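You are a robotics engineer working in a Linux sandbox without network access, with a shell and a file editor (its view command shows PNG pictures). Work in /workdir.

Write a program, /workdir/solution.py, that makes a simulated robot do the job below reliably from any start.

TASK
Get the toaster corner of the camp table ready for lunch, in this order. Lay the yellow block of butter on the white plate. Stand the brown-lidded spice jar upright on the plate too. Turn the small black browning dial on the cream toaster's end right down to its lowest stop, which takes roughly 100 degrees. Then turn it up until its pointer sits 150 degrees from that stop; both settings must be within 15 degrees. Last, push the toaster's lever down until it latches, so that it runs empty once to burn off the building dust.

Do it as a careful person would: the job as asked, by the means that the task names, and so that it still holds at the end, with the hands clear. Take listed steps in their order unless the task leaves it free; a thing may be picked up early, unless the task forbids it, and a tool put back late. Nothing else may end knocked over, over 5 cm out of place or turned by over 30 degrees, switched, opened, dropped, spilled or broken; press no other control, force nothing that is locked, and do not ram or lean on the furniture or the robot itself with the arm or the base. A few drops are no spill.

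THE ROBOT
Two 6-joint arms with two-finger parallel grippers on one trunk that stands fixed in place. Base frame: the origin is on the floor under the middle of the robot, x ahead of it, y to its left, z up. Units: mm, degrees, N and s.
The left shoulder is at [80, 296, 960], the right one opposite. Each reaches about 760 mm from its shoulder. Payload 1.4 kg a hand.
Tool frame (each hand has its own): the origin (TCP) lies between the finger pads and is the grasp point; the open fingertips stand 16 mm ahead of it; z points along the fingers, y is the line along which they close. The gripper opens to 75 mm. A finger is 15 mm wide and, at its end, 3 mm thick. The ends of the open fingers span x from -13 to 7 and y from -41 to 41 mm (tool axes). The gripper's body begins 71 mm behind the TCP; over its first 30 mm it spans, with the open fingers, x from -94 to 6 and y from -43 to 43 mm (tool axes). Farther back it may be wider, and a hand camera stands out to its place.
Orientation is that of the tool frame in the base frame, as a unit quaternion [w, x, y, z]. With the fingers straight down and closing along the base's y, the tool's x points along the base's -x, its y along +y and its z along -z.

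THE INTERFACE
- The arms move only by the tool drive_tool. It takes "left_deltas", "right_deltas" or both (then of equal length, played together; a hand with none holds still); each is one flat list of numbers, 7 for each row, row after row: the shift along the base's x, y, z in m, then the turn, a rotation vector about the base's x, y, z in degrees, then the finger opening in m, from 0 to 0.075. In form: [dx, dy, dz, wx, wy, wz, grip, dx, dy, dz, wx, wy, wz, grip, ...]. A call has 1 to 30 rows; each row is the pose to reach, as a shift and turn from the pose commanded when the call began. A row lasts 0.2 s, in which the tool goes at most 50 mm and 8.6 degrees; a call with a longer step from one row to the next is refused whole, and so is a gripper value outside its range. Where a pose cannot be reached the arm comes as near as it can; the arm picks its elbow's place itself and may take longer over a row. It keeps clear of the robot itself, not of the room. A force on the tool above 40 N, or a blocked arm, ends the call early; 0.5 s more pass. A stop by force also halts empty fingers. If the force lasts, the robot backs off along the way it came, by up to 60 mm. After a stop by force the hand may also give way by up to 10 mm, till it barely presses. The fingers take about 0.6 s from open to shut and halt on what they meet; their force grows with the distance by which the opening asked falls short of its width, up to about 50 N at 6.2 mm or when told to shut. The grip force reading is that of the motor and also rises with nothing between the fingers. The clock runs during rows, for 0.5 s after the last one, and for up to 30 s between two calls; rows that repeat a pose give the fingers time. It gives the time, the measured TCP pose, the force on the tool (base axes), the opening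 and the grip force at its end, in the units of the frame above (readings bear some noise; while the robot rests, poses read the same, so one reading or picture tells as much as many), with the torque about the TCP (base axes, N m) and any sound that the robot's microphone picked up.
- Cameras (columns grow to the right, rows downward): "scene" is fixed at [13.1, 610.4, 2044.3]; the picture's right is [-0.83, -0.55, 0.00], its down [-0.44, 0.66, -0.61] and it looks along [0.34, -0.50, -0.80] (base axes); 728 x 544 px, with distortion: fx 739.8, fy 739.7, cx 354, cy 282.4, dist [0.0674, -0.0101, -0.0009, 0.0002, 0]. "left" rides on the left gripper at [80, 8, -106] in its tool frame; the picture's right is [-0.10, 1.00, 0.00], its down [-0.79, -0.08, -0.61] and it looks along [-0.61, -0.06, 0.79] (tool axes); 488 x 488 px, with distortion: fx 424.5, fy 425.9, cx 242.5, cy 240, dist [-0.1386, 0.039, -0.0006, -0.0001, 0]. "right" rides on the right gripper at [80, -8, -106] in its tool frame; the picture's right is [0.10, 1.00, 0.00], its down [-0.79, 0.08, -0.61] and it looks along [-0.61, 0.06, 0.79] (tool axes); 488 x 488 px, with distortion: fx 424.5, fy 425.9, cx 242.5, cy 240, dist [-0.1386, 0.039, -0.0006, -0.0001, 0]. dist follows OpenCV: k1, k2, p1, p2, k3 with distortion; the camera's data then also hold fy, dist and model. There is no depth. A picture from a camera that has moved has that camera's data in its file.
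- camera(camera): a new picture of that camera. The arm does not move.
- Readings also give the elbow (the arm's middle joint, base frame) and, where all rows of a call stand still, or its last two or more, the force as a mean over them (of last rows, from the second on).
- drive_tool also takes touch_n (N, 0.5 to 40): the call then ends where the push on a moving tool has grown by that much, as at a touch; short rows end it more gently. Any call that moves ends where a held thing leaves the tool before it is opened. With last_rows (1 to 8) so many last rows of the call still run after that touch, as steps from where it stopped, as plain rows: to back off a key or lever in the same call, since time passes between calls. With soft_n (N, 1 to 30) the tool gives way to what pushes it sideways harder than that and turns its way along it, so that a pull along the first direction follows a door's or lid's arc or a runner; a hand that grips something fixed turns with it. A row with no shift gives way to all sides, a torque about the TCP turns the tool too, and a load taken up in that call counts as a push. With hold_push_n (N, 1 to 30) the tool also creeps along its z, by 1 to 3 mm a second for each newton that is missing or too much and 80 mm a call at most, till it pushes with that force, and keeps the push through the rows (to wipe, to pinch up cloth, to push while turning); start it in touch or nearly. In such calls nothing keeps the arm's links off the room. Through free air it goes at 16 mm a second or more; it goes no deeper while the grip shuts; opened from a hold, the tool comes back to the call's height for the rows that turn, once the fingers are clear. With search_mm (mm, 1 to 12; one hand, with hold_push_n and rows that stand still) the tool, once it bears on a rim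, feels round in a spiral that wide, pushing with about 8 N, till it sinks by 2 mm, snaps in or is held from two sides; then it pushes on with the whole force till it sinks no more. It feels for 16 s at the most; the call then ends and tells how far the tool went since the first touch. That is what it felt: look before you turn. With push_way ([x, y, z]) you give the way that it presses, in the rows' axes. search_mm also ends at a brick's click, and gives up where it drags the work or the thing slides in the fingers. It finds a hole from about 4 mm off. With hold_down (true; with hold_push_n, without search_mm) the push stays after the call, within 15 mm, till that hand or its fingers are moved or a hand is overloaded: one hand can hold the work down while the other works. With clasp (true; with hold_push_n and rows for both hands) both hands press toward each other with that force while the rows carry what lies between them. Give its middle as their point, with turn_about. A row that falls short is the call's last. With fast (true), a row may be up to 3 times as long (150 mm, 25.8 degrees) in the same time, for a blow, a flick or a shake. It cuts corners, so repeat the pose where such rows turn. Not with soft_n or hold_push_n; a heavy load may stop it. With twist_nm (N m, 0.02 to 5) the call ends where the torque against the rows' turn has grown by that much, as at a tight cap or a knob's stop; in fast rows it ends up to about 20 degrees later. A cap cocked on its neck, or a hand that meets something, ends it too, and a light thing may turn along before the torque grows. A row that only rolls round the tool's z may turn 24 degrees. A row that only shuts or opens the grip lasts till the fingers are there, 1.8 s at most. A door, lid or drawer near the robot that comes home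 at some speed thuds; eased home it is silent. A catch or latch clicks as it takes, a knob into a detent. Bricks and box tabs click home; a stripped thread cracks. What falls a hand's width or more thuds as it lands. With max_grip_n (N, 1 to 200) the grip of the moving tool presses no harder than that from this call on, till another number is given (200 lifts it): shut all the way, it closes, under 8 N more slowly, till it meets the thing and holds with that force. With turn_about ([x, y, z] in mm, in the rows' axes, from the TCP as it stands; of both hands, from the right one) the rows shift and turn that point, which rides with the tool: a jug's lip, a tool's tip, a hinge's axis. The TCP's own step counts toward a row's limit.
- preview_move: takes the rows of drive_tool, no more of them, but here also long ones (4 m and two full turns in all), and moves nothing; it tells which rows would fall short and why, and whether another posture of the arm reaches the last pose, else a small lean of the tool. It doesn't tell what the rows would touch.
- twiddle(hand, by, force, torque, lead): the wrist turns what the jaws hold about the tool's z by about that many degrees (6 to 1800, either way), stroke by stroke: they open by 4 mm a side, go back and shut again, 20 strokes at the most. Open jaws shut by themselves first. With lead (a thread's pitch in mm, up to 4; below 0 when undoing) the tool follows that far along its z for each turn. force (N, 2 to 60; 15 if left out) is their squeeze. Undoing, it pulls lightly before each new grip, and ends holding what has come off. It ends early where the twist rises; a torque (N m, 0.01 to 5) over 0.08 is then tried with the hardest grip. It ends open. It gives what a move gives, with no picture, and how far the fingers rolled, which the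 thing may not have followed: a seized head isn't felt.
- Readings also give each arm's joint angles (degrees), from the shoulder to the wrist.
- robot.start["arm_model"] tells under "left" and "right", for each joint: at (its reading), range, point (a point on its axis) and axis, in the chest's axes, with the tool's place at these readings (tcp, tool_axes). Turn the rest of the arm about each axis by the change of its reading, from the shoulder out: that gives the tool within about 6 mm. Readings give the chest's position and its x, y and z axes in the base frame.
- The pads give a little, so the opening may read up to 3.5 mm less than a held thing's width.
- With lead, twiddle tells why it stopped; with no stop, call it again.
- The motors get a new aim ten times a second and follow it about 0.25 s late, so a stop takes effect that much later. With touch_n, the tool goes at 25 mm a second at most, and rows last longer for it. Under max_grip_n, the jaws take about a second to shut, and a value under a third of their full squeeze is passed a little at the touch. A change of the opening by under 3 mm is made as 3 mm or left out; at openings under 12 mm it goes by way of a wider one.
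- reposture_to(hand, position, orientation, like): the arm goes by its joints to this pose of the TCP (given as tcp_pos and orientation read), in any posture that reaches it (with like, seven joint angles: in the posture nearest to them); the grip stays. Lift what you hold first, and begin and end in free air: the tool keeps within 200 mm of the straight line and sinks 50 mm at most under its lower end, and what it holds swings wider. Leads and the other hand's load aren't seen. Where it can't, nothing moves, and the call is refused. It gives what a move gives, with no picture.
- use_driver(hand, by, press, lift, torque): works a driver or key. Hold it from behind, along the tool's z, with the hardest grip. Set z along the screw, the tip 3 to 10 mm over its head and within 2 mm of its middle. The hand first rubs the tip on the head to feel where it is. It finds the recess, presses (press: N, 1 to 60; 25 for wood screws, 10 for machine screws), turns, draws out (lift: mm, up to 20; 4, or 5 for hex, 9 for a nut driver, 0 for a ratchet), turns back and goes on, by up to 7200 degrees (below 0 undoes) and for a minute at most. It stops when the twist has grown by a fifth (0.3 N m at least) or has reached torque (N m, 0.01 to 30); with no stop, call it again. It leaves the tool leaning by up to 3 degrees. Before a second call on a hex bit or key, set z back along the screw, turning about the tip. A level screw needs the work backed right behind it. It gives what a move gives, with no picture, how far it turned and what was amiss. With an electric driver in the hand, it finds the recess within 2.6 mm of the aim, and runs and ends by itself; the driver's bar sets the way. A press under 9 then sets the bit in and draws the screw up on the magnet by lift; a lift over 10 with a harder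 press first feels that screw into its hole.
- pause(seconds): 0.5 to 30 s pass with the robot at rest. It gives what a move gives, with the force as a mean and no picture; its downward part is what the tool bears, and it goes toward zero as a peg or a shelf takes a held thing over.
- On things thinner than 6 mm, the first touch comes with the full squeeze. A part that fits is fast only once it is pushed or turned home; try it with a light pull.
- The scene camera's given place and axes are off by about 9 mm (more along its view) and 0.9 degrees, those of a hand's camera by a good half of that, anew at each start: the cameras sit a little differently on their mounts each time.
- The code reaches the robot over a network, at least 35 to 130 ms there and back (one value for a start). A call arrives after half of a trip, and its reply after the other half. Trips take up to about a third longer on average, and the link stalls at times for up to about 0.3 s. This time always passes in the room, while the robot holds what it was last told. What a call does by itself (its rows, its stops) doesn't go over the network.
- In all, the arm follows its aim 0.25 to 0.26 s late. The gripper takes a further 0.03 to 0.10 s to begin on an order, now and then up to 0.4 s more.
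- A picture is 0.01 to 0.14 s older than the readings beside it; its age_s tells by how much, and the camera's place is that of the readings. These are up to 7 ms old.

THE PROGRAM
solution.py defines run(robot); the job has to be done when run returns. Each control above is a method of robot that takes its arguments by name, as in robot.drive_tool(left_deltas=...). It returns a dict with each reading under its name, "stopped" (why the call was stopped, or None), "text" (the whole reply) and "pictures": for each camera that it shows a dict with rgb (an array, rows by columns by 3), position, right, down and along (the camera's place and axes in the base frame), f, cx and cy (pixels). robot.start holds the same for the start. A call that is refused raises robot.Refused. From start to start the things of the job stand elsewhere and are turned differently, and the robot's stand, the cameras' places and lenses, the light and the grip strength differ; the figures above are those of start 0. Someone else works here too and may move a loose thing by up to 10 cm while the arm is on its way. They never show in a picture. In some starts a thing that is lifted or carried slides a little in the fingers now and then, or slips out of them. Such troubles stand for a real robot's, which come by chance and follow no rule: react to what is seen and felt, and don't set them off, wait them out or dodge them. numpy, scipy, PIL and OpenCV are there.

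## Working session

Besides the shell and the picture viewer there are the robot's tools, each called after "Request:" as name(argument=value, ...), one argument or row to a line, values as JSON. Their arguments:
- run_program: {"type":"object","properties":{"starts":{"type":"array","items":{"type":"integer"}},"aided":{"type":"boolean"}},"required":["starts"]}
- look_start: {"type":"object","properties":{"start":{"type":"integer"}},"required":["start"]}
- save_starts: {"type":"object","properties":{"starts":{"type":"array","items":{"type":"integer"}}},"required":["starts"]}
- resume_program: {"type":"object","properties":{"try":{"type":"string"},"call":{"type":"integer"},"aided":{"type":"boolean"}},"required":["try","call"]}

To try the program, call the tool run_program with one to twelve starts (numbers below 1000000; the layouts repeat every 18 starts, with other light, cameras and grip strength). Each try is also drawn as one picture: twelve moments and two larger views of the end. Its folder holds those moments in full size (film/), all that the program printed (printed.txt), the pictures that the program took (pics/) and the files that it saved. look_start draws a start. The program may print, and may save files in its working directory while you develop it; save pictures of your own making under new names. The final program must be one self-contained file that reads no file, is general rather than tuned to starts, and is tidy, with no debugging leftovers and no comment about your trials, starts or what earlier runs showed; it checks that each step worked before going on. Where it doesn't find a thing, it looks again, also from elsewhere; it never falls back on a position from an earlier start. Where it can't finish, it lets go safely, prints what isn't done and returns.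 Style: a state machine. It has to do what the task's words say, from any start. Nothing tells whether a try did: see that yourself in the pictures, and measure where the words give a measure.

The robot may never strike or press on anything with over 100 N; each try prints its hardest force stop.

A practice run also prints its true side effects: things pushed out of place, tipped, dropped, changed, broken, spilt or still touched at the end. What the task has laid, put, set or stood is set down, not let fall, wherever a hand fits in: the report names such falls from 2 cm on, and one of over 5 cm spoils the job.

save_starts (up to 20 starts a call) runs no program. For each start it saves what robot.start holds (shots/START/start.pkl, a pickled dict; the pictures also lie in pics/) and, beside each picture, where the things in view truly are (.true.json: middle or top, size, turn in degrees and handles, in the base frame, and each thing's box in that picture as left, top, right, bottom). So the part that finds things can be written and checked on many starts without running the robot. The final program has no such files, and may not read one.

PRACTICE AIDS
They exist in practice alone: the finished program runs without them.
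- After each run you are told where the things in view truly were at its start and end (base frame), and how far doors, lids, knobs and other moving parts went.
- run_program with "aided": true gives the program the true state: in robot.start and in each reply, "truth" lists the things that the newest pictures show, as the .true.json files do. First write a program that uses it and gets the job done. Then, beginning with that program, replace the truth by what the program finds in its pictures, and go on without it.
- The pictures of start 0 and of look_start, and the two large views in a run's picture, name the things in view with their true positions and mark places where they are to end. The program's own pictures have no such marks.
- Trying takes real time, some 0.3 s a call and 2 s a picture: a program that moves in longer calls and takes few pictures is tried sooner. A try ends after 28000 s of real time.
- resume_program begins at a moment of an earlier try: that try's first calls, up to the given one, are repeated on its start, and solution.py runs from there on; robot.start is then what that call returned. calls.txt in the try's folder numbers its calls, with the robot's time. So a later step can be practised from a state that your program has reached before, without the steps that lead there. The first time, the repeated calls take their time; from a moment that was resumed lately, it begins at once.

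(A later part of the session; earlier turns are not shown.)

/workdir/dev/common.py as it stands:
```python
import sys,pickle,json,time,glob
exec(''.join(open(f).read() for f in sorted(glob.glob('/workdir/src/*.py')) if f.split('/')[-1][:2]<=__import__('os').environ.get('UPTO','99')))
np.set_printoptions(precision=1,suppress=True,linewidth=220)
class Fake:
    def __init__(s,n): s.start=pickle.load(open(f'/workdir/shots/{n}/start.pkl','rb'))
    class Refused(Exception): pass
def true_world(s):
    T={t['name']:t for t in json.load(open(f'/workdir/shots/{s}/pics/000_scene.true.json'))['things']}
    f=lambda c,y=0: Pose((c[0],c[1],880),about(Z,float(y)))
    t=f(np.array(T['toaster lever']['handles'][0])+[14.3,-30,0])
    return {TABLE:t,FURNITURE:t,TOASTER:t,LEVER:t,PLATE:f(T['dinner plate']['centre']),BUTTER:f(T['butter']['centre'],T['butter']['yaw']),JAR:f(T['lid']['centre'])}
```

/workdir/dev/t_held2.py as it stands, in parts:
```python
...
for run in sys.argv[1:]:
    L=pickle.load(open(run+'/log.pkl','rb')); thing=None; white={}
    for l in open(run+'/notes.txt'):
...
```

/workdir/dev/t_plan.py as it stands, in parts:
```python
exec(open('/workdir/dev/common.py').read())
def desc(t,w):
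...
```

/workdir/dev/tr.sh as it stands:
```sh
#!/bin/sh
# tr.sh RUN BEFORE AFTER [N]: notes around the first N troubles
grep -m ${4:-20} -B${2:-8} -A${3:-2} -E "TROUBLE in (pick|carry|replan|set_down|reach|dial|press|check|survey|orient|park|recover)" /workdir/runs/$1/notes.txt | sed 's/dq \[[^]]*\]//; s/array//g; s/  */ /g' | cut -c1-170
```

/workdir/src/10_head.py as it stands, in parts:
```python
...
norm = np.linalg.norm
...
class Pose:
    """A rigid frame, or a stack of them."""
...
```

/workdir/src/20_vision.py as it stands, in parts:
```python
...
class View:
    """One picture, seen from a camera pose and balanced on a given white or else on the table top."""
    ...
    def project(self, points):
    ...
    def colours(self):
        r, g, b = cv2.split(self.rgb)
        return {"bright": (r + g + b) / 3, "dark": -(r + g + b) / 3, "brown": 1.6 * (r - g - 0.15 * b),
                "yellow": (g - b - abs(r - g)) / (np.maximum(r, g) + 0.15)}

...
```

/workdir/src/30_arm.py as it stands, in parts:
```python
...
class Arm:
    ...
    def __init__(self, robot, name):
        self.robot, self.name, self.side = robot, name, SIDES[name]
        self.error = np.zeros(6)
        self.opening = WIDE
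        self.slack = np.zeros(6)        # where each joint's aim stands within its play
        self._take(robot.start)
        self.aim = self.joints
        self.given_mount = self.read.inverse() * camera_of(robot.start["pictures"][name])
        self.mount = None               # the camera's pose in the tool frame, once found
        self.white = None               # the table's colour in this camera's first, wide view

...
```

Request:
run_program(
  starts=[12,13,15,17],
  aided=true,
)

```text
start 12: the program ran to its end; ended at 410 s after 202 calls; force stops 0; side effects: none; picture: runs/019_start12/film.png
truly, at the start (base frame, mm): butter middle [460.0, 10.0, 898.0], turned -78.0 degrees; dinner plate middle [560.0, 230.0, 892.0], turned 180.0 degrees; spice jar middle [490.0, -148.0, 930.0], turned -65.0 degrees; toaster browning dial middle [712.0, 20.0, 918.0], turned to 100.0 degrees (shut 0.0, open 250.0); toaster lever middle [821.0, 50.0, 1006.0], slid to -0.0 (shut 0.0, open 76.0); microwave timer dial middle [430.0, 426.0, 977.0], turned to 0.0 degrees (shut 0.0, open 300.0); lid middle [490.0, -148.0, 974.0], turned -65.0 degrees; microwave power dial middle [430.0, 426.0, 1074.0], turned to 180.0 degrees (shut 0.0, open 180.0); microwave door middle [458.0, 656.0, 1021.0], turned to 0.0 degrees (shut 0.0, open 100.0)
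truly, at the end (base frame, mm): butter middle [563.0, 258.0, 904.0], turned -22.0 degrees; dinner plate middle [560.0, 230.0, 892.0], turned 180.0 degrees; spice jar middle [539.0, 201.0, 936.0], turned 11.0 degrees; toaster browning dial middle [712.0, 20.0, 918.0], turned to 149.7 degrees (shut 0.0, open 250.0); toaster lever middle [821.0, 50.0, 931.0], slid to 75.4 (shut 0.0, open 76.0); microwave timer dial middle [430.0, 426.0, 977.0], turned to 0.0 degrees (shut 0.0, open 300.0); microwave power dial middle [430.0, 426.0, 1074.0], turned to 180.0 degrees (shut 0.0, open 180.0); lid middle [539.0, 201.0, 981.0], turned 11.0 degrees
truly, parts that move: toaster browning dial turns from 0 (shut) to 250 (open) degrees: 100 at the start, -0 to 153.2 on the way, 149.7 at the end; toaster lever slides from 0 (shut) to 76 (open) mm: -0 at the start, -0 to 75.4 on the way, 75.4 at the end; microwave timer dial turns from 0 (shut) to 300 (open) degrees: 0 at the start, 0 to 0 on the way, 0 at the end; microwave power dial turns from 0 (shut) to 180 (open) degrees: 180 at the start, 180 to 180 on the way, 180 at the end; microwave door turns from 0 (shut) to 100 (open) degrees: 0 at the start, 0 to 0 on the way, 0 at the end; toaster cancel button slides from 0 (shut) to 2 (open) mm: -0 at the start, -0 to -0 on the way, -0 at the end
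done: butter laid on the plate
done: spice jar stood on the plate
done: dial turned down to its stop
done: dial turned up by 150 degrees
CHECK_LEVER: the lever has come up again
done: lever latched

start 13: the program ran to its end; ended at 342 s after 171 calls; force stops 0; side effects: none; picture: runs/019_start13/film.png
truly, at the start (base frame, mm): butter middle [456.0, 5.0, 898.0], turned 122.0 degrees; dinner plate middle [524.0, 221.0, 892.0], turned -2.0 degrees; spice jar middle [583.0, -8.0, 930.0], turned -129.0 degrees; toaster browning dial middle [712.0, 20.0, 918.0], turned to 100.0 degrees (shut 0.0, open 250.0); toaster lever middle [821.0, 50.0, 1006.0], slid to -0.0 (shut 0.0, open 76.0); microwave timer dial middle [430.0, 426.0, 977.0], turned to 0.0 degrees (shut 0.0, open 300.0); microwave power dial middle [430.0, 426.0, 1074.0], turned to 180.0 degrees (shut 0.0, open 180.0); microwave door middle [458.0, 656.0, 1021.0], turned to 0.0 degrees (shut 0.0, open 100.0); lid middle [583.0, -8.0, 974.0], turned -129.0 degrees; slice of bread middle [567.0, 531.0, 1157.0]
truly, at the end (base frame, mm): butter middle [526.0, 246.0, 904.0], turned 169.0 degrees; dinner plate middle [524.0, 221.0, 892.0], turned -2.0 degrees; spice jar middle [512.0, 183.0, 936.0], turned -98.0 degrees; toaster browning dial middle [711.0, 21.0, 918.0], turned to 149.7 degrees (shut 0.0, open 250.0); toaster lever middle [821.0, 51.0, 931.0], slid to 75.4 (shut 0.0, open 76.0); microwave timer dial middle [430.0, 426.0, 977.0], turned to 0.0 degrees (shut 0.0, open 300.0); microwave power dial middle [430.0, 426.0, 1074.0], turned to 180.0 degrees (shut 0.0, open 180.0); lid middle [512.0, 183.0, 981.0], turned -98.0 degrees
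truly, parts that move: toaster browning dial turns from 0 (shut) to 250 (open) degrees: 100 at the start, -0 to 152.6 on the way, 149.7 at the end; toaster lever slides from 0 (shut) to 76 (open) mm: -0 at the start, -0 to 75.4 on the way, 75.4 at the end; microwave timer dial turns from 0 (shut) to 300 (open) degrees: 0 at the start, 0 to 0 on the way, 0 at the end; microwave power dial turns from 0 (shut) to 180 (open) degrees: 180 at the start, 180 to 180 on the way, 180 at the end; microwave door turns from 0 (shut) to 100 (open) degrees: 0 at the start, 0 to 0 on the way, 0 at the end; toaster cancel button slides from 0 (shut) to 2 (open) mm: -0 at the start, -0 to -0 on the way, -0 at the end
done: butter laid on the plate
done: spice jar stood on the plate
done: dial turned down to its stop
done: dial turned up by 150 degrees
done: lever latched

start 15: the program ran to its end; ended at 344 s after 172 calls; force stops 1, the hardest at 40 N; side effects: none; picture: runs/019_start15/film.png
truly, at the start (base frame, mm): butter middle [399.0, -98.0, 898.0], turned -81.0 degrees; dinner plate middle [510.0, 130.0, 892.0], turned 180.0 degrees; spice jar middle [533.0, -110.0, 930.0], turned -68.0 degrees; toaster browning dial middle [662.0, -80.0, 918.0], turned to 100.0 degrees (shut 0.0, open 250.0); toaster lever middle [771.0, -50.0, 1006.0], slid to -0.0 (shut 0.0, open 76.0); microwave door middle [408.0, 556.0, 1021.0], turned to 0.0 degrees (shut 0.0, open 100.0); microwave power dial middle [380.0, 327.0, 1074.0], turned to 180.0 degrees (shut 0.0, open 180.0); microwave timer dial middle [380.0, 327.0, 977.0], turned to 0.0 degrees (shut 0.0, open 300.0); lid middle [533.0, -110.0, 974.0], turned -68.0 degrees; slice of bread middle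 [533.0, 431.0, 1157.0]; slice of bread middle [533.0, 571.0, 1157.0]; microwave turntable middle [573.0, 548.0, 928.0], turned to 0.0 degrees (shut 0.0, open 90.0)
truly, at the end (base frame, mm): butter middle [523.0, 150.0, 904.0], turned -20.0 degrees; dinner plate middle [510.0, 130.0, 892.0], turned 180.0 degrees; spice jar middle [502.0, 91.0, 936.0], turned -53.0 degrees; toaster browning dial middle [661.0, -79.0, 918.0], turned to 150.1 degrees (shut 0.0, open 250.0); toaster lever middle [770.0, -50.0, 931.0], slid to 75.4 (shut 0.0, open 76.0); microwave timer dial middle [380.0, 327.0, 977.0], turned to 0.0 degrees (shut 0.0, open 300.0); microwave power dial middle [380.0, 327.0, 1074.0], turned to 180.0 degrees (shut 0.0, open 180.0); microwave door middle [408.0, 556.0, 1021.0], turned to 0.0 degrees (shut 0.0, open 100.0); lid middle [502.0, 91.0, 981.0], turned -53.0 degrees; slice of bread middle [533.0, 431.0, 1157.0]
truly, parts that move: toaster browning dial turns from 0 (shut) to 250 (open) degrees: 100 at the start, -0 to 151.6 on the way, 150.1 at the end; toaster lever slides from 0 (shut) to 76 (open) mm: -0 at the start, -0 to 75.4 on the way, 75.4 at the end; microwave door turns from 0 (shut) to 100 (open) degrees: 0 at the start, 0 to 0 on the way, 0 at the end; microwave power dial turns from 0 (shut) to 180 (open) degrees: 180 at the start, 180 to 180 on the way, 180 at the end; microwave timer dial turns from 0 (shut) to 300 (open) degrees: 0 at the start, 0 to 0 on the way, 0 at the end; microwave turntable turns from 0 (shut) to 90 (open) degrees: 0 at the start, 0 to 0 on the way, 0 at the end; toaster cancel button slides from 0 (shut) to 2 (open) mm: -0 at the start, -0 to -0 on the way, -0 at the end
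done: butter laid on the plate
done: spice jar stood on the plate
done: dial turned down to its stop
done: dial turned up by 150 degrees
PRESS_LEVER: the right arm was stopped: stopped in row 16 (right hand): the force on the tool passed its limit at 40 N (the readings are from after the stop); the commanded pose is now the measured one
done: lever latched

start 17: the program ran to its end; ended at 476 s after 218 calls; force stops 0; side effects: none; picture: runs/019_start17/film.png
truly, at the start (base frame, mm): butter middle [542.0, 11.0, 898.0], turned -139.0 degrees; dinner plate middle [510.0, 230.0, 892.0], turned 180.0 degrees; spice jar middle [426.0, -117.0, 930.0], turned -4.0 degrees; toaster browning dial middle [662.0, 20.0, 918.0], turned to 100.0 degrees (shut 0.0, open 250.0); toaster lever middle [771.0, 50.0, 1006.0], slid to -0.0 (shut 0.0, open 76.0); microwave timer dial middle [380.0, 426.0, 977.0], turned to 0.0 degrees (shut 0.0, open 300.0); lid middle [426.0, -117.0, 974.0], turned -4.0 degrees; microwave power dial middle [380.0, 426.0, 1074.0], turned to 180.0 degrees (shut 0.0, open 180.0); microwave door middle [408.0, 656.0, 1021.0], turned to 0.0 degrees (shut 0.0, open 100.0); slice of bread middle [588.0, 418.0, 1157.0]; toaster cancel button middle [665.0, 80.0, 918.0], slid to -0.0 (shut 0.0, open 2.0)
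truly, at the end (base frame, mm): butter middle [502.0, 257.0, 904.0], turned -162.0 degrees; dinner plate middle [510.0, 230.0, 892.0], turned 180.0 degrees; spice jar middle [519.0, 198.0, 936.0], turned 15.0 degrees; toaster browning dial middle [662.0, 20.0, 918.0], turned to 150.3 degrees (shut 0.0, open 250.0); toaster lever middle [771.0, 50.0, 931.0], slid to 75.4 (shut 0.0, open 76.0); microwave timer dial middle [380.0, 426.0, 977.0], turned to 0.0 degrees (shut 0.0, open 300.0); microwave power dial middle [380.0, 426.0, 1074.0], turned to 180.0 degrees (shut 0.0, open 180.0); lid middle [519.0, 198.0, 981.0], turned 15.0 degrees; microwave door middle [408.0, 656.0, 1021.0], turned to 0.0 degrees (shut 0.0, open 100.0)
truly, parts that move: toaster browning dial turns from 0 (shut) to 250 (open) degrees: 100 at the start, 0 to 150.4 on the way, 150.3 at the end; toaster lever slides from 0 (shut) to 76 (open) mm: -0 at the start, -0 to 75.4 on the way, 75.4 at the end; microwave timer dial turns from 0 (shut) to 300 (open) degrees: 0 at the start, 0 to 0 on the way, 0 at the end; microwave power dial turns from 0 (shut) to 180 (open) degrees: 180 at the start, 180 to 180 on the way, 180 at the end; microwave door turns from 0 (shut) to 100 (open) degrees: 0 at the start, 0 to 0 on the way, 0 at the end; toaster cancel button slides from 0 (shut) to 2 (open) mm: -0 at the start, -0 to -0 on the way, -0 at the end
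PICK: the butter is not in sight where it was
done: butter laid on the plate
done: spice jar stood on the plate
done: dial turned down to its stop
done: dial turned up by 150 degrees
done: lever latched
```

```bash
cd /workdir; for s in 12 15; do echo "--- $s"; grep -A14 "== PRESS_LEVER" runs/019_start$s/notes.txt | sed 's/dq \[[^]]*\]//; s/array//g; s/  */ /g' | cut -c1-170; done; for s in 12 13 15 17; do echo "--- $s"; grep -E "HELD|== PICK" runs/019_start$s/notes.txt | sed 's/box.*gap/gap/; s/  */ /g'; done; dev/tr.sh 019_start17 5 2
```

```text
--- 12
[165] == PRESS_LEVER
[166] l t324 n3 at [ 678. 54. 1053.] off [ 1.1 -1. 3.5 -0.5 -0.8 -0.1] strain [ 0. 0.4 -0. 0.9 0.1 -0. ] F [ 7. -4. 3.] gap 0.0 38.9
[167] l t325 n3 at [ 679. 55. 1052.] off [ 2.1 0.4 11. -0.7 -2. 0.4] strain [ 0. 0.7 0. 2.7 -0.4 0.1] F [ 2. -2. 2.] gap 0.0 38.8
[168] l t326 n3 at [ 679. 53. 1051.] off [ 1.7 -1.6 10.8 -1. -1.7 0. ] strain [-0. 1. 0.4 4. -0.4 0. ] F [ 2. -2. 4.] gap 0.0 39.0
[169] l t328 n3 at [ 678. 54. 1048.] off [ 1.6 -0.3 9.5 -0.7 -1.4 0.1] strain [-0. 1.3 0.7 5. -0.5 -0. ] F [-3. 1. 4.] gap 0.0 38.8
[170] l t329 n3 at [ 677. 53. 1045.] off [ 0.5 -1.2 8.8 -0.6 -1.1 0. ] strain [-0.1 1.6 1.1 5.4 -0.6 -0.1] F [-2. 2. 4.] gap 0.0 39.3
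[171] l t336 n30 at [ 682. 54. 1050.] off [ 5.6 -0.5 36.7 -2.5 -5.3 0. ] strain [0.2 1.7 0.9 3.8 0.2 0.3] F [-3. 3. 1.] gap 0.0 38.7
[172] l t336 n2 at [ 676. 54. 1051.] off [-1. -0.8 -8.2 0.4 1.1 0.2] strain [ 0.1 1.1 1. 2.9 -0.1 0.1] F [-5. 3. 0.] gap 0.0 39.3
[173] l t339 n10 at [ 602. 52. 1073.] off [-0. 0.1 -3.1 0.3 0.3 -0.1] strain [ 0. -0.2 -0.1 -0.1 0. 0.1] F [ 7. -3. 1.] gap 0.0 38.7
[173] == PARK
[176] l t353 n62 at [160. 302. 986.] off [-0.2 0.7 1.7 0.1 -0.9 0.1] strain [ 0.2 0.7 -0.1 -0. -0. 0.2] F [1. 1. 1.] gap 74.8 0.1
[176] == CHECK_LEVER
[177] locate dark 1 (([707.9, 24.8, 880. ]), 0.9, [1.0, 0.79])
[177] locate dark 1 None
[177] TROUBLE in check_lever the lever has come up again
--
[189] == PRESS_LEVER
[190] l t378 n2 at [ 679. 55. 1054.] off [ 2.2 0.1 4.2 -0.6 -1.1 0.1] strain [ 0.1 0. 0.2 1. -0. -0.1] F [14. -7. 3.] gap 0.0 38.4
[191] l t380 n3 at [ 678. 53. 1053.] off [ 0.8 -1.4 11. -0.8 -1.7 0. ] strain [-0. 0.5 0.1 2.4 -0.2 -0. ] F [ 8. -4. 3.] gap 0.0 37.8
[192] l t381 n3 at [ 678. 55. 1051.] off [ 1.4 0.2 10.1 -0.9 -1.5 0.2] strain [ 0. 1. 0.2 3.6 -0.3 -0.3] F [-4. 2. 2.] gap 0.0 37.9
[193] l t382 n3 at [ 677. 52. 1050.] off [ 0.5 -2.3 11.5 -0.7 -1.6 -0.1] strain [-0.1 1.4 0.6 4.5 -0.4 -0.2] F [ 1. -1. 5.] gap 0.0 38.2
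[194] l t383 n3 at [ 678. 55. 1046.] off [ 0.9 0.5 7.9 -0.2 -0.9 0. ] strain [-0.1 1.7 1. 4.8 -0.4 0. ] F [ 2. -2. 5.] gap 0.0 38.0
[195] l t385 n3 at [ 679. 53. 1044.] off [ 1.7 -1.3 9.3 -0.7 -1.5 -0.2] strain [-0.1 2. 1.1 6.1 -0.2 0.1] F [-10. 4. 2.] gap 0.0 38.3
[196] l t391 n30 at [ 675. 54. 1003.] off [ -2.3 -0.5 -10.3 0.3 1.1 0.4] strain [-0.2 -0.3 -0.5 -0.4 -0.6 -0.5] F [ 0. 0. -3.] gap 0.0 38.4
[197] l t393 n4 at [ 679. 55. 1062.] off [ 1.9 0.7 2.2 -0. -0.6 -0.4] strain [ 0. -0.3 -0.7 0.4 0. -0. ] F [-10. 5. -4.] gap 0.0 37.5
[198] l t395 n10 at [ 605. 55. 1081.] off [ 0.2 0. -2.7 0.2 0.2 -0.1] strain [ 0. -0.1 -0.3 0.2 0.1 0.2] F [ 7. -3. 2.] gap 0.0 37.8
[198] == PARK
[201] l t409 n62 at [159. 303. 987.] off [-1.8 1.1 1.9 -0. -0.7 0.3] strain [ 0.7 0.8 -0.2 -0.1 0.2 0.4] F [ 0. -3. 1.] gap 74.8 0.1
[201] == CHECK_LEVER
[202] locate dark 1 None
[202] locate dark 1 (([706.2, 25.2, 804. ]), 0.9, [1.0, 0.83])
--- 15
[161] == PRESS_LEVER
[162] r t318 n3 at [ 648. -49. 1064.] off [ 2.4 0.9 11.2 0.8 -1.9 0. ] strain [-0. 0.6 0. 1.8 0. -0.1] F [6. 5. 4.] gap 0.0 38.6
[163] r t319 n3 at [ 648. -48. 1062.] off [ 2.4 1.6 10. 1. -1.7 -0.1] strain [-0.1 0.8 0.4 3.1 -0.1 -0.2] F [4. 3. 6.] gap 0.0 38.1
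[164] r t320 n3 at [ 648. -50. 1057.] off [ 2.7 0. 6.9 0.6 -1.4 -0.1] strain [ 0. 1. 0.4 4.4 -0.1 -0.1] F [-7. -2. 1.] gap 0.0 37.7
[165] r t322 n3 at [ 647. -47. 1051.] off [ 1.5 2.3 5.8 0.5 -0.9 0.1] strain [-0.1 0.9 1. 5. -0.1 -0. ] F [4. 2. 5.] gap 0.0 38.4
[166] r t323 n3 at [ 647. -50. 1050.] off [ 1.6 -0.4 11.1 0.8 -1.5 -0.2] strain [-0. 1.5 1.3 5.9 -0.3 -0.1] F [ 1. -0. 4.] gap 0.0 37.9
[167] TROUBLE in follow the right arm was stopped: stopped in row 16 (right hand): the force on the tool passed its limit at 40 N (the readings are from after the stop); 
[167] TROUBLE in press_lever the right arm was stopped: stopped in row 16 (right hand): the force on the tool passed its limit at 40 N (the readings are from after the st
[167] == RECOVER
[168] r t328 n2 at [640. -53. 985.] off [-3.1 -0.7 -6.4 -0.6 1.2 0.3] strain [-0. 0. -0.4 -1. 0.3 0. ] F [1. 1. 1.] gap 74.4 0.1
[169] r t331 n10 at [ 569. -50. 1014.] off [ -3.4 0.9 -12.9 -1. 2. 0.6] strain [-0.1 -0.6 -0.4 -1.2 0.6 -0.1] F [4. 2. 0.] gap 74.4 0.0
[169] == PARK
[171] r t344 n59 at [ 186. -309. 966.] off [ 0.4 -1.3 -6.7 -0.5 -0.6 0.7] strain [-0.1 0.3 -2.3 0.6 0.4 0.8] F [2. 2. 2.] gap 74.4 0.1
[171] == CHECK_LEVER
[172] locate dark 1 None
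--- 12
[15] == PICK butter left 19 goal [552.4 259.5 886. ]
[25] HELD gripped butter centre-tcp [13.8 0.7 -6.9] tilt 0 foot [880.0, 916.0] gap 52.8
[28] HELD lifted butter centre-tcp [13.6 1. -8.3] tilt 2 foot [890.0, 928.0] gap 52.6
[34] HELD carried butter centre-tcp [ 8.6 -3.3 -7.3] tilt 1 foot [904.0, 941.0] gap 52.6
[41] HELD lowered butter centre-tcp [ 6.7 -2.2 -0.9] tilt 0 foot [886.0, 922.0] gap 52.8
[46] == PICK jar left 24 goal [531. 197.4 886. ]
[55] HELD gripped lid centre-tcp [ 9.4 1.3 34.8] tilt 0 foot [965.0, 984.0] gap 42.5
[58] HELD lifted lid centre-tcp [ 9.5 0.4 33.8] tilt 1 foot [965.0, 984.0] gap 42.5
[64] HELD carried lid centre-tcp [ 9.8 1.4 39.7] tilt 4 foot [992.0, 1014.0] gap 42.5
[70] HELD lowered lid centre-tcp [ 9.2 0.5 40.5] tilt 3 foot [971.0, 992.0] gap 42.5
--- 13
[15] == PICK butter left 21 goal [528.4 245.8 886. ]
[24] HELD gripped butter centre-tcp [-2.5 5.2 -7. ] tilt 0 foot [880.0, 916.0] gap 52.3
[27] HELD lifted butter centre-tcp [-3.1 5.5 -7.5] tilt 2 foot [885.0, 924.0] gap 52.3
[33] HELD carried butter centre-tcp [-6. 0.1 -6.1] tilt 2 foot [906.0, 945.0] gap 52.3
[39] HELD lowered butter centre-tcp [-5.4 0.6 -4.3] tilt 1 foot [886.0, 923.0] gap 52.3
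[44] == PICK jar left 24 goal [507.5 182.2 886. ]
[53] HELD gripped lid centre-tcp [-2.2 1.7 34. ] tilt 0 foot [965.0, 984.0] gap 41.8
[56] HELD lifted lid centre-tcp [-2.6 1.7 33.4] tilt 1 foot [965.0, 984.0] gap 41.8
[64] HELD carried lid centre-tcp [ 1.2 0.1 35.6] tilt 1 foot [987.0, 1005.0] gap 41.8
[69] HELD lowered lid centre-tcp [-0.2 0.6 36.4] tilt 1 foot [972.0, 990.0] gap 41.8
--- 15
[16] == PICK butter left 21 goal [522.2 158.4 886. ]
[25] HELD gripped butter centre-tcp [-0.5 -1.1 -7.6] tilt 0 foot [880.0, 916.0] gap 52.4
[28] HELD lifted butter centre-tcp [-1.2 -1.6 -9.1] tilt 2 foot [885.0, 924.0] gap 52.4
[34] HELD carried butter centre-tcp [-3.7 -7.3 -5.1] tilt 2 foot [908.0, 948.0] gap 52.1
[40] HELD lowered butter centre-tcp [-3.4 -7.6 -3.5] tilt 1 foot [886.0, 923.0] gap 52.4
[45] == PICK jar right 23 goal [496.6 96. 886. ]
[54] HELD gripped lid centre-tcp [-3.2 -2.4 34.3] tilt 0 foot [965.0, 984.0] gap 41.9
[57] HELD lifted lid centre-tcp [-3.2 -1.8 33.2] tilt 0 foot [965.0, 984.0] gap 41.9
[63] HELD carried lid centre-tcp [-1.2 -5.8 27.9] tilt 2 foot [983.0, 1002.0] gap 41.9
[67] HELD lowered lid centre-tcp [-0.4 -5.9 28. ] tilt 2 foot [971.0, 991.0] gap 41.9
--- 17
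[15] == PICK jar right 25 goal [ 569.5 -116.9 880. ]
[26] HELD gripped lid centre-tcp [ 7.6 -0.1 36.3] tilt 1 foot [965.0, 984.0] gap 42.8
[29] HELD lifted lid centre-tcp [ 7.3 -0.2 35.3] tilt 2 foot [965.0, 985.0] gap 42.5
[34] HELD carried lid centre-tcp [ 7.2 0.6 34.3] tilt 1 foot [977.0, 996.0] gap 42.5
[39] HELD lowered lid centre-tcp [ 7.8 -3. 36.6] tilt 1 foot [965.0, 984.0] gap 42.8
[44] == PICK butter right 21 goal [524.2 33. 880. ]
[52] == PICK butter right 18 goal [524.2 33. 880. ]
[62] HELD gripped butter centre-tcp [ 9.2 -3.8 -8.1] tilt 0 foot [880.0, 916.0] gap 52.1
[65] HELD lifted butter centre-tcp [ 9.2 -4.1 -9.4] tilt 1 foot [881.0, 920.0] gap 52.1
[74] HELD carried butter centre-tcp [ 9.5 -3. -31.8] tilt 0 foot [880.0, 916.0] gap 51.5
[77] HELD lowered butter centre-tcp [ 9.7 -3.7 -29.4] tilt 0 foot [880.0, 916.0] gap 51.5
[82] == PICK butter left 21 goal [489.5 262.1 886. ]
[94] HELD gripped butter centre-tcp [10.4 -2.7 -9.7] tilt 0 foot [880.0, 916.0] gap 52.4
[97] HELD lifted butter centre-tcp [ 9.2 -2. -11.4] tilt 1 foot [885.0, 924.0] gap 52.4
[101] HELD carried butter centre-tcp [ 8.7 -5.2 -7.8] tilt 1 foot [905.0, 943.0] gap 52.4
[106] HELD lowered butter centre-tcp [ 8.8 -5.7 -6.7] tilt 2 foot [886.0, 924.0] gap 52.4
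[111] == PICK jar right 17 goal [511.1 199.8 886. ]
[120] HELD gripped lid centre-tcp [ 5.5 -3.3 34.6] tilt 0 foot [965.0, 984.0] gap 42.5
[123] HELD lifted lid centre-tcp [ 5.9 -3.1 33.6] tilt 0 foot [965.0, 984.0] gap 42.5
[130] HELD carried lid centre-tcp [ 6.8 -2.1 25.7] tilt 1 foot [976.0, 995.0] gap 42.5
[134] HELD lowered lid centre-tcp [ 5.9 0.2 27.8] tilt 1 foot [971.0, 991.0] gap 42.5
[44] locate brown 1 (([ 573.3, -118.1, 884.3]), 0.2, [1.0, 0.97])
[44] locate yellow 1 (([532.8, 11.3, 882.1]), 42.6, [1.0, 0.95])
[44] == PICK butter right 21 goal [524.2 33. 880. ]
[46] r t123 n47 at [493. -18. 954.] off [-0.5 4.5 -4.1 0. 0.4 0.5] strain [-0.1 0.2 0. -0.1 0. 0.2] F [-3. -2. 0.] gap 74.7 0.1
[47] locate yellow 1 None
[47] TROUBLE in pick the butter is not in sight where it was
[47] == RECOVER
[48] r t124 n2 at [493. -18. 954.] off [ 0.1 -0.4 -0.6 -0. -0. 0.1] strain [-0.1 0.2 0. -0.1 0. 0.2] F [-4. -2. 0.] gap 74.7 0.1
```

```bash
cd /workdir; grep -n "^\[6[0-9]\]\|^\[7[0-9]\]" runs/019_start17/notes.txt | sed 's/dq \[[^]]*\]//; s/array//g; s/  */ /g' | cut -c1-170; COLS=3 python3 dev/overlay.py runs/019_start17 /tmp/o.png 47 62 65 74 77 94
```

```text
85:[60] r t161 n3 at [581. 41. 905.] off [ 0.1 0.2 0.3 -0.1 -0. 0.1] strain [-0.1 0. 0.3 -0.5 -0.1 0.2] F [-9. -7. -1.] gap 74.7 0.0
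86:[61] r t165 n8 at [581. 40. 906.] off [ 0.1 -0.2 0.2 0.2 0.3 -0.3] strain [-0.1 -0.1 0.6 -0.7 -0.1 -0.1] F [-3. -2. 0.] gap 52.1 6.9
87:[62] HELD gripped butter centre-tcp [ 9.2 -3.8 -8.1] tilt 0 foot [880.0, 916.0] box None gap 52.1
88:[63] r t168 n11 at [574. 37. 910.] off [ -6.7 -4. -16.3 -1.5 2.1 -0.1] strain [-0.2 -0.6 -0.5 -1.8 -0.4 -0.2] F [-4. -2. -4.] gap 52.1 6.6
89:[64] locate bright 1 (([497.1, 227.7, 887.3]), -2.7, [0.38, 0.92])
90:[64] locate brown 1 (([ 573.2, -118.3, 884.6]), -0.1, [1.0, 0.97])
91:[65] HELD lifted butter centre-tcp [ 9.2 -4.1 -9.4] tilt 1 foot [881.0, 920.0] box None gap 52.1
92:[65] == CARRY
93:[66] r t172 n12 at [531. 34. 931.] off [ 7.2 1.3 5.3 1. -1.3 0.3] strain [ 0.2 -0.7 0.1 -0.6 0.2 0.4] F [8. 5. 1.] gap 51.5 7.6
94:[67] locate bright 1 (([498.2, 228.1, 886.7]), -0.1, [0.36, 0.98])
95:[67] locate brown 1 (([ 573.3, -118. , 884.2]), -0.2, [1.0, 0.97])
96:[68] r t173 n1 at [528. 34. 930.] off [ 3.7 1.1 4.1 0.7 -1.3 -0.2] strain [ 0.3 -0.5 -0.2 1. -0.1 0.4] F [-2. -2. -2.] gap 51.5 8.1
97:[69] r t174 n1 at [526. 34. 930.] off [ 2. 1.2 4.1 0.4 -0.6 -0.3] strain [ 0.2 -0.4 0.2 1.1 -0.4 0.2] F [ 1. -2. -0.] gap 51.5 7.5
98:[70] r t175 n1 at [526. 34. 930.] off [ 1.8 1. 3.4 0.4 -0.7 -0.1] strain [ 0.2 -0.3 0.2 1.8 -0.7 0.2] F [-1. -1. 0.] gap 51.5 8.2
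99:[71] r t176 n1 at [526. 34. 929.] off [ 2. 0.8 3.3 0.4 -0.7 -0.2] strain [ 0.2 -0.1 0.2 2.4 -0.9 0.1] F [6. 4. 4.] gap 51.5 7.8
100:[72] r t176 n1 at [526. 34. 930.] off [ 1.4 0.9 3.5 0.2 -0.4 -0.2] strain [ 0.2 -0.1 0.7 2.3 -1.2 0. ] F [5. 3. 3.] gap 51.5 8.3
101:[73] locate bright 1 (([498.2, 228.2, 886.6]), -0.2, [0.37, 0.98])
102:[73] locate brown 1 (([ 573.3, -118. , 884.2]), -0.0, [1.0, 0.97])
103:[74] HELD carried butter centre-tcp [ 9.5 -3. -31.8] tilt 0 foot [880.0, 916.0] box None gap 51.5
104:[74] == SET_DOWN
105:[75] r t178 n2 at [526. 33. 929.] off [ 1.6 0.2 6.2 0.4 -0.6 -0.1] strain [ 0.2 0.4 1. 2.2 -1.3 -0. ] F [0. 1. 6.] gap 51.5 7.9
106:[76] r t179 n2 at [525. 35. 927.] off [ 0.9 1.9 5.9 0.6 -0.9 0.1] strain [ 0.1 0.9 0.8 3. -1.3 0. ] F [-3. -5. 2.] gap 51.5 8.4
107:[77] HELD lowered butter centre-tcp [ 9.7 -3.7 -29.4] tilt 0 foot [880.0, 916.0] box None gap 51.5
108:[78] r t180 n2 at [515. 30. 907.] off [-10.5 -4.2 -20.7 -1.9 3.5 0.8] strain [ 0.1 -0. 0.1 0.7 -0.3 0. ] F [1. 1. 1.] gap 75.0 0.1
109:[79] r t182 n8 at [466. 12. 951.] off [-4.4 -1.4 -3.5 -0.7 1. 0.7] strain [ 0.1 0.1 -0.1 -0.3 0.3 0.4] F [4. 2. 1.] gap 75.0 0.1
110:[79] == PARK
```

View /tmp/o.png

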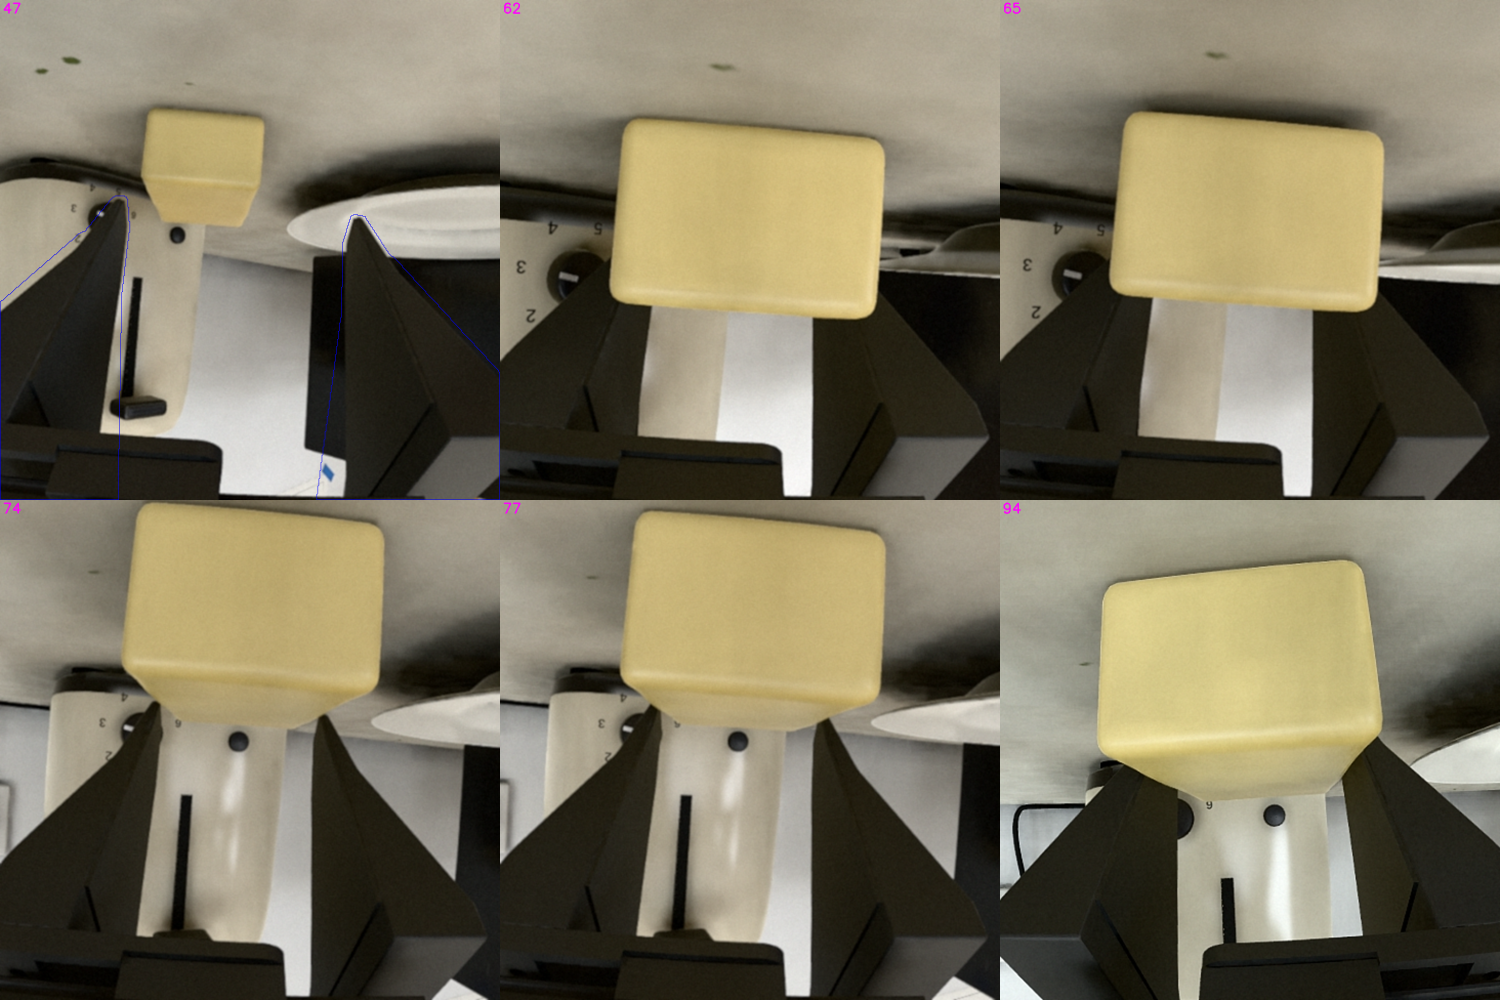

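```bash
cd /workdir; cat > dev/t_tiles.py <<'E'
exec(open('/workdir/dev/common.py').read())
tiles=[]
for r in sys.argv[2:]:
    L=pickle.load(open('runs/'+r+'/log.pkl','rb'))
    for i,e in enumerate(L):
        if e.get('held') in ('gripped','carried') and e['thing']==sys.argv[1]:
            im=np.ascontiguousarray(list(e['reply']['pictures'].values())[0]['rgb']).astype(np.uint8).copy()
            cv2.putText(im,f"{r[4:]} {i+1} {e['held']}",(5,25),0,0.9,(255,0,255),2); tiles.append(cv2.resize(im,(366,366),interpolation=cv2.INTER_AREA))
while len(tiles)%4: tiles.append(tiles[0]*0)
cv2.imwrite('/tmp/o.png',np.vstack([np.hstack(tiles[i:i+4]) for i in range(0,len(tiles),4)])[...,::-1])
E
python3 dev/t_tiles.py jar 019_start12 019_start13 019_start15 019_start17
```

```text
(no output)
```

View /tmp/o.png

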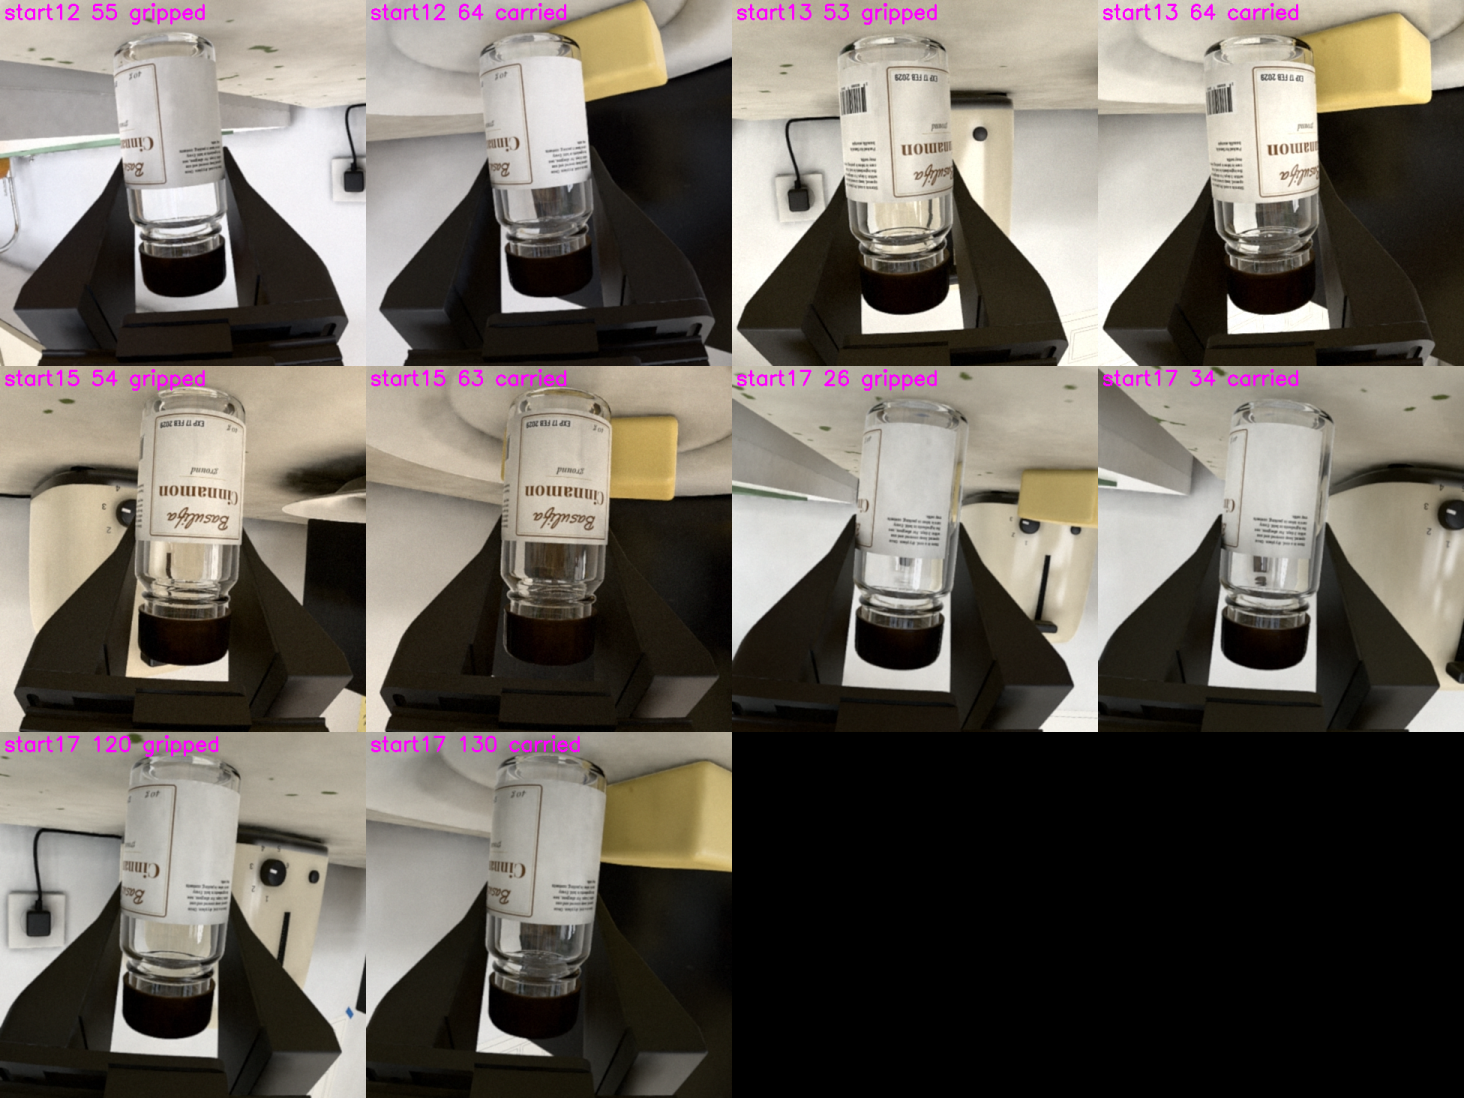

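```bash
cd /workdir; cat > dev/t_slide.py <<'E'
exec(open('/workdir/dev/common.py').read())
def strip(e):
    pic=list(e['reply']['pictures'].values())[0]; v=View(pic,Pose(*e['camera']),WH[e['arm']])
    col=int(v.project(Pose(*e['hand']).p)[0]); im=v.colours['yellow' if e['thing']=='butter' else 'bright']
    im=cv2.GaussianBlur(im,(0,0),3)
    return np.diff(im[:390,col-35:col+35],axis=0)
def slide(a,b):
    sc=cv2.matchTemplate(np.pad(b,((150,150),(10,10))),a,cv2.TM_CCORR)
    r,c=np.unravel_index(sc.argmax(),sc.shape); n=norm(a)*norm(b)
    return int(r-150),round(float(sc.max()/n),2),round(float(sc[130:171].max()/n),2)
for r in sorted(glob.glob('runs/01[5-9]*')+glob.glob('runs/02*')):
    try: L=pickle.load(open(r+'/log.pkl','rb'))
    except Exception: continue
    WH={e['arm']:e['white'] for e in L if 'white' in e and 'arm' in e}
    out=[]
    for i,e in enumerate(L):
        if 'held' in e and 'hand' in e:
            T={t['name']:t for t in e['reply'].get('truth') or []}.get('butter' if e['thing']=='butter' else 'lid')
            dz=T and T['centre'][2]-e['hand'][0][2]
            if e['held']=='gripped': ref=strip(e); z0=dz; out.append(f"\n   {e['thing']} {i+1}:")
            else: out.append(f"{e['held'][:3]} {slide(ref,strip(e))} dz{(dz-z0) if dz and z0 else np.nan:.0f} g{e['gap']:.0f} |")
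    print(r,*out)
E
python3 dev/t_slide.py
```

```text
runs/015_start0
runs/016_start1
runs/016_start11
runs/016_start2
runs/016_start6
runs/017_start11 
   butter 24: lif (-1, 0.55, 0.55) dz-1 g53 | car (0, 0.61, 0.61) dz-2 g53 | low (0, 0.6, 0.6) dz1 g53 | 
   butter 55: lif (17, 0.33, 0.33) dz-41 g31 | 
   butter 73: lif (0, 0.83, 0.83) dz-0 g52 | car (-1, 0.86, 0.86) dz0 g52 | low (1, 0.85, 0.85) dz3 g53 | 
   jar 103: lif (0, 0.82, 0.82) dz-2 g42 | car (0, 0.64, 0.64) dz9 g42 | low (0, 0.62, 0.62) dz11 g42 |
runs/017_start17 
   butter 25: lif (-47, 0.29, 0.26) dz-11 g51 | car (-48, 0.39, 0.26) dz-13 g51 | low (-32, 0.33, 0.29) dz-11 g51 | 
   butter 54: lif (-2, 0.88, 0.88) dz-2 g52 | car (-1, 0.84, 0.84) dz2 g52 | low (11, 0.6, 0.6) dz4 g52 | 
   jar 83:
runs/017_start5 
   butter 23: lif (-9, 0.63, 0.63) dz-2 g52 | car (-9, 0.63, 0.63) dz-0 g52 | low (4, 0.85, 0.85) dz2 g52 | 
   jar 54: lif (0, 0.95, 0.95) dz-1 g42 | car (0, 0.49, 0.49) dz-4 g42 | low (1, 0.4, 0.4) dz-3 g42 |
runs/017_start8 
   butter 27: lif (-3, 0.88, 0.88) dz-2 g52 | car (-3, 0.83, 0.83) dz-2 g52 | low (3, 0.87, 0.87) dz-0 g52 | 
   jar 57: lif (0, 0.95, 0.95) dz-1 g43 | car (0, 0.8, 0.8) dz3 g43 | low (1, 0.53, 0.53) dz2 g43 |
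runs/018_start10 
   jar 20: lif (0, 0.94, 0.94) dz-1 g42 |
runs/018_start5
runs/019_start12 
   butter 25: lif (1, 0.71, 0.71) dz-1 g53 | car (-12, 0.48, 0.48) dz-0 g53 | low (4, 0.5, 0.5) dz6 g53 | 
   jar 55: lif (0, 1.0, 1.0) dz-1 g42 | car (0, 0.44, 0.44) dz5 g42 | low (0, 0.43, 0.43) dz6 g42 |
runs/019_start13 
   butter 24: lif (-12, 0.5, 0.5) dz-0 g52 | car (-10, 0.71, 0.71) dz1 g52 | low (2, 0.83, 0.83) dz3 g52 | 
   jar 53: lif (0, 0.99, 0.99) dz-1 g42 | car (0, 0.67, 0.67) dz2 g42 | low (0, 0.64, 0.64) dz2 g42 |
runs/019_start15 
   butter 25: lif (14, 0.67, 0.67) dz-2 g52 | car (-6, 0.4, 0.4) dz2 g52 | low (5, 0.5, 0.5) dz4 g52 | 
   jar 54: lif (0, 1.0, 1.0) dz-1 g42 | car (0, 0.64, 0.64) dz-6 g42 | low (3, 0.58, 0.58) dz-6 g42 |
runs/019_start17 
   jar 26: lif (0, 0.99, 0.99) dz-1 g42 | car (0, 0.92, 0.92) dz-2 g42 | low (0, 0.93, 0.93) dz0 g43 | 
   butter 62: lif (-8, 0.9, 0.9) dz-1 g52 | car (-86, 0.4, 0.02) dz-24 g52 | low (-111, 0.49, 0.02) dz-21 g52 | 
   butter 94: lif (-4, 0.84, 0.84) dz-2 g52 | car (-4, 0.75, 0.75) dz2 g52 | low (6, 0.69, 0.69) dz3 g52 | 
   jar 120: lif (0, 1.0, 1.0) dz-1 g42 | car (0, 0.59, 0.59) dz-9 g42 | low (1, 0.55, 0.55) dz-7 g42 |
```

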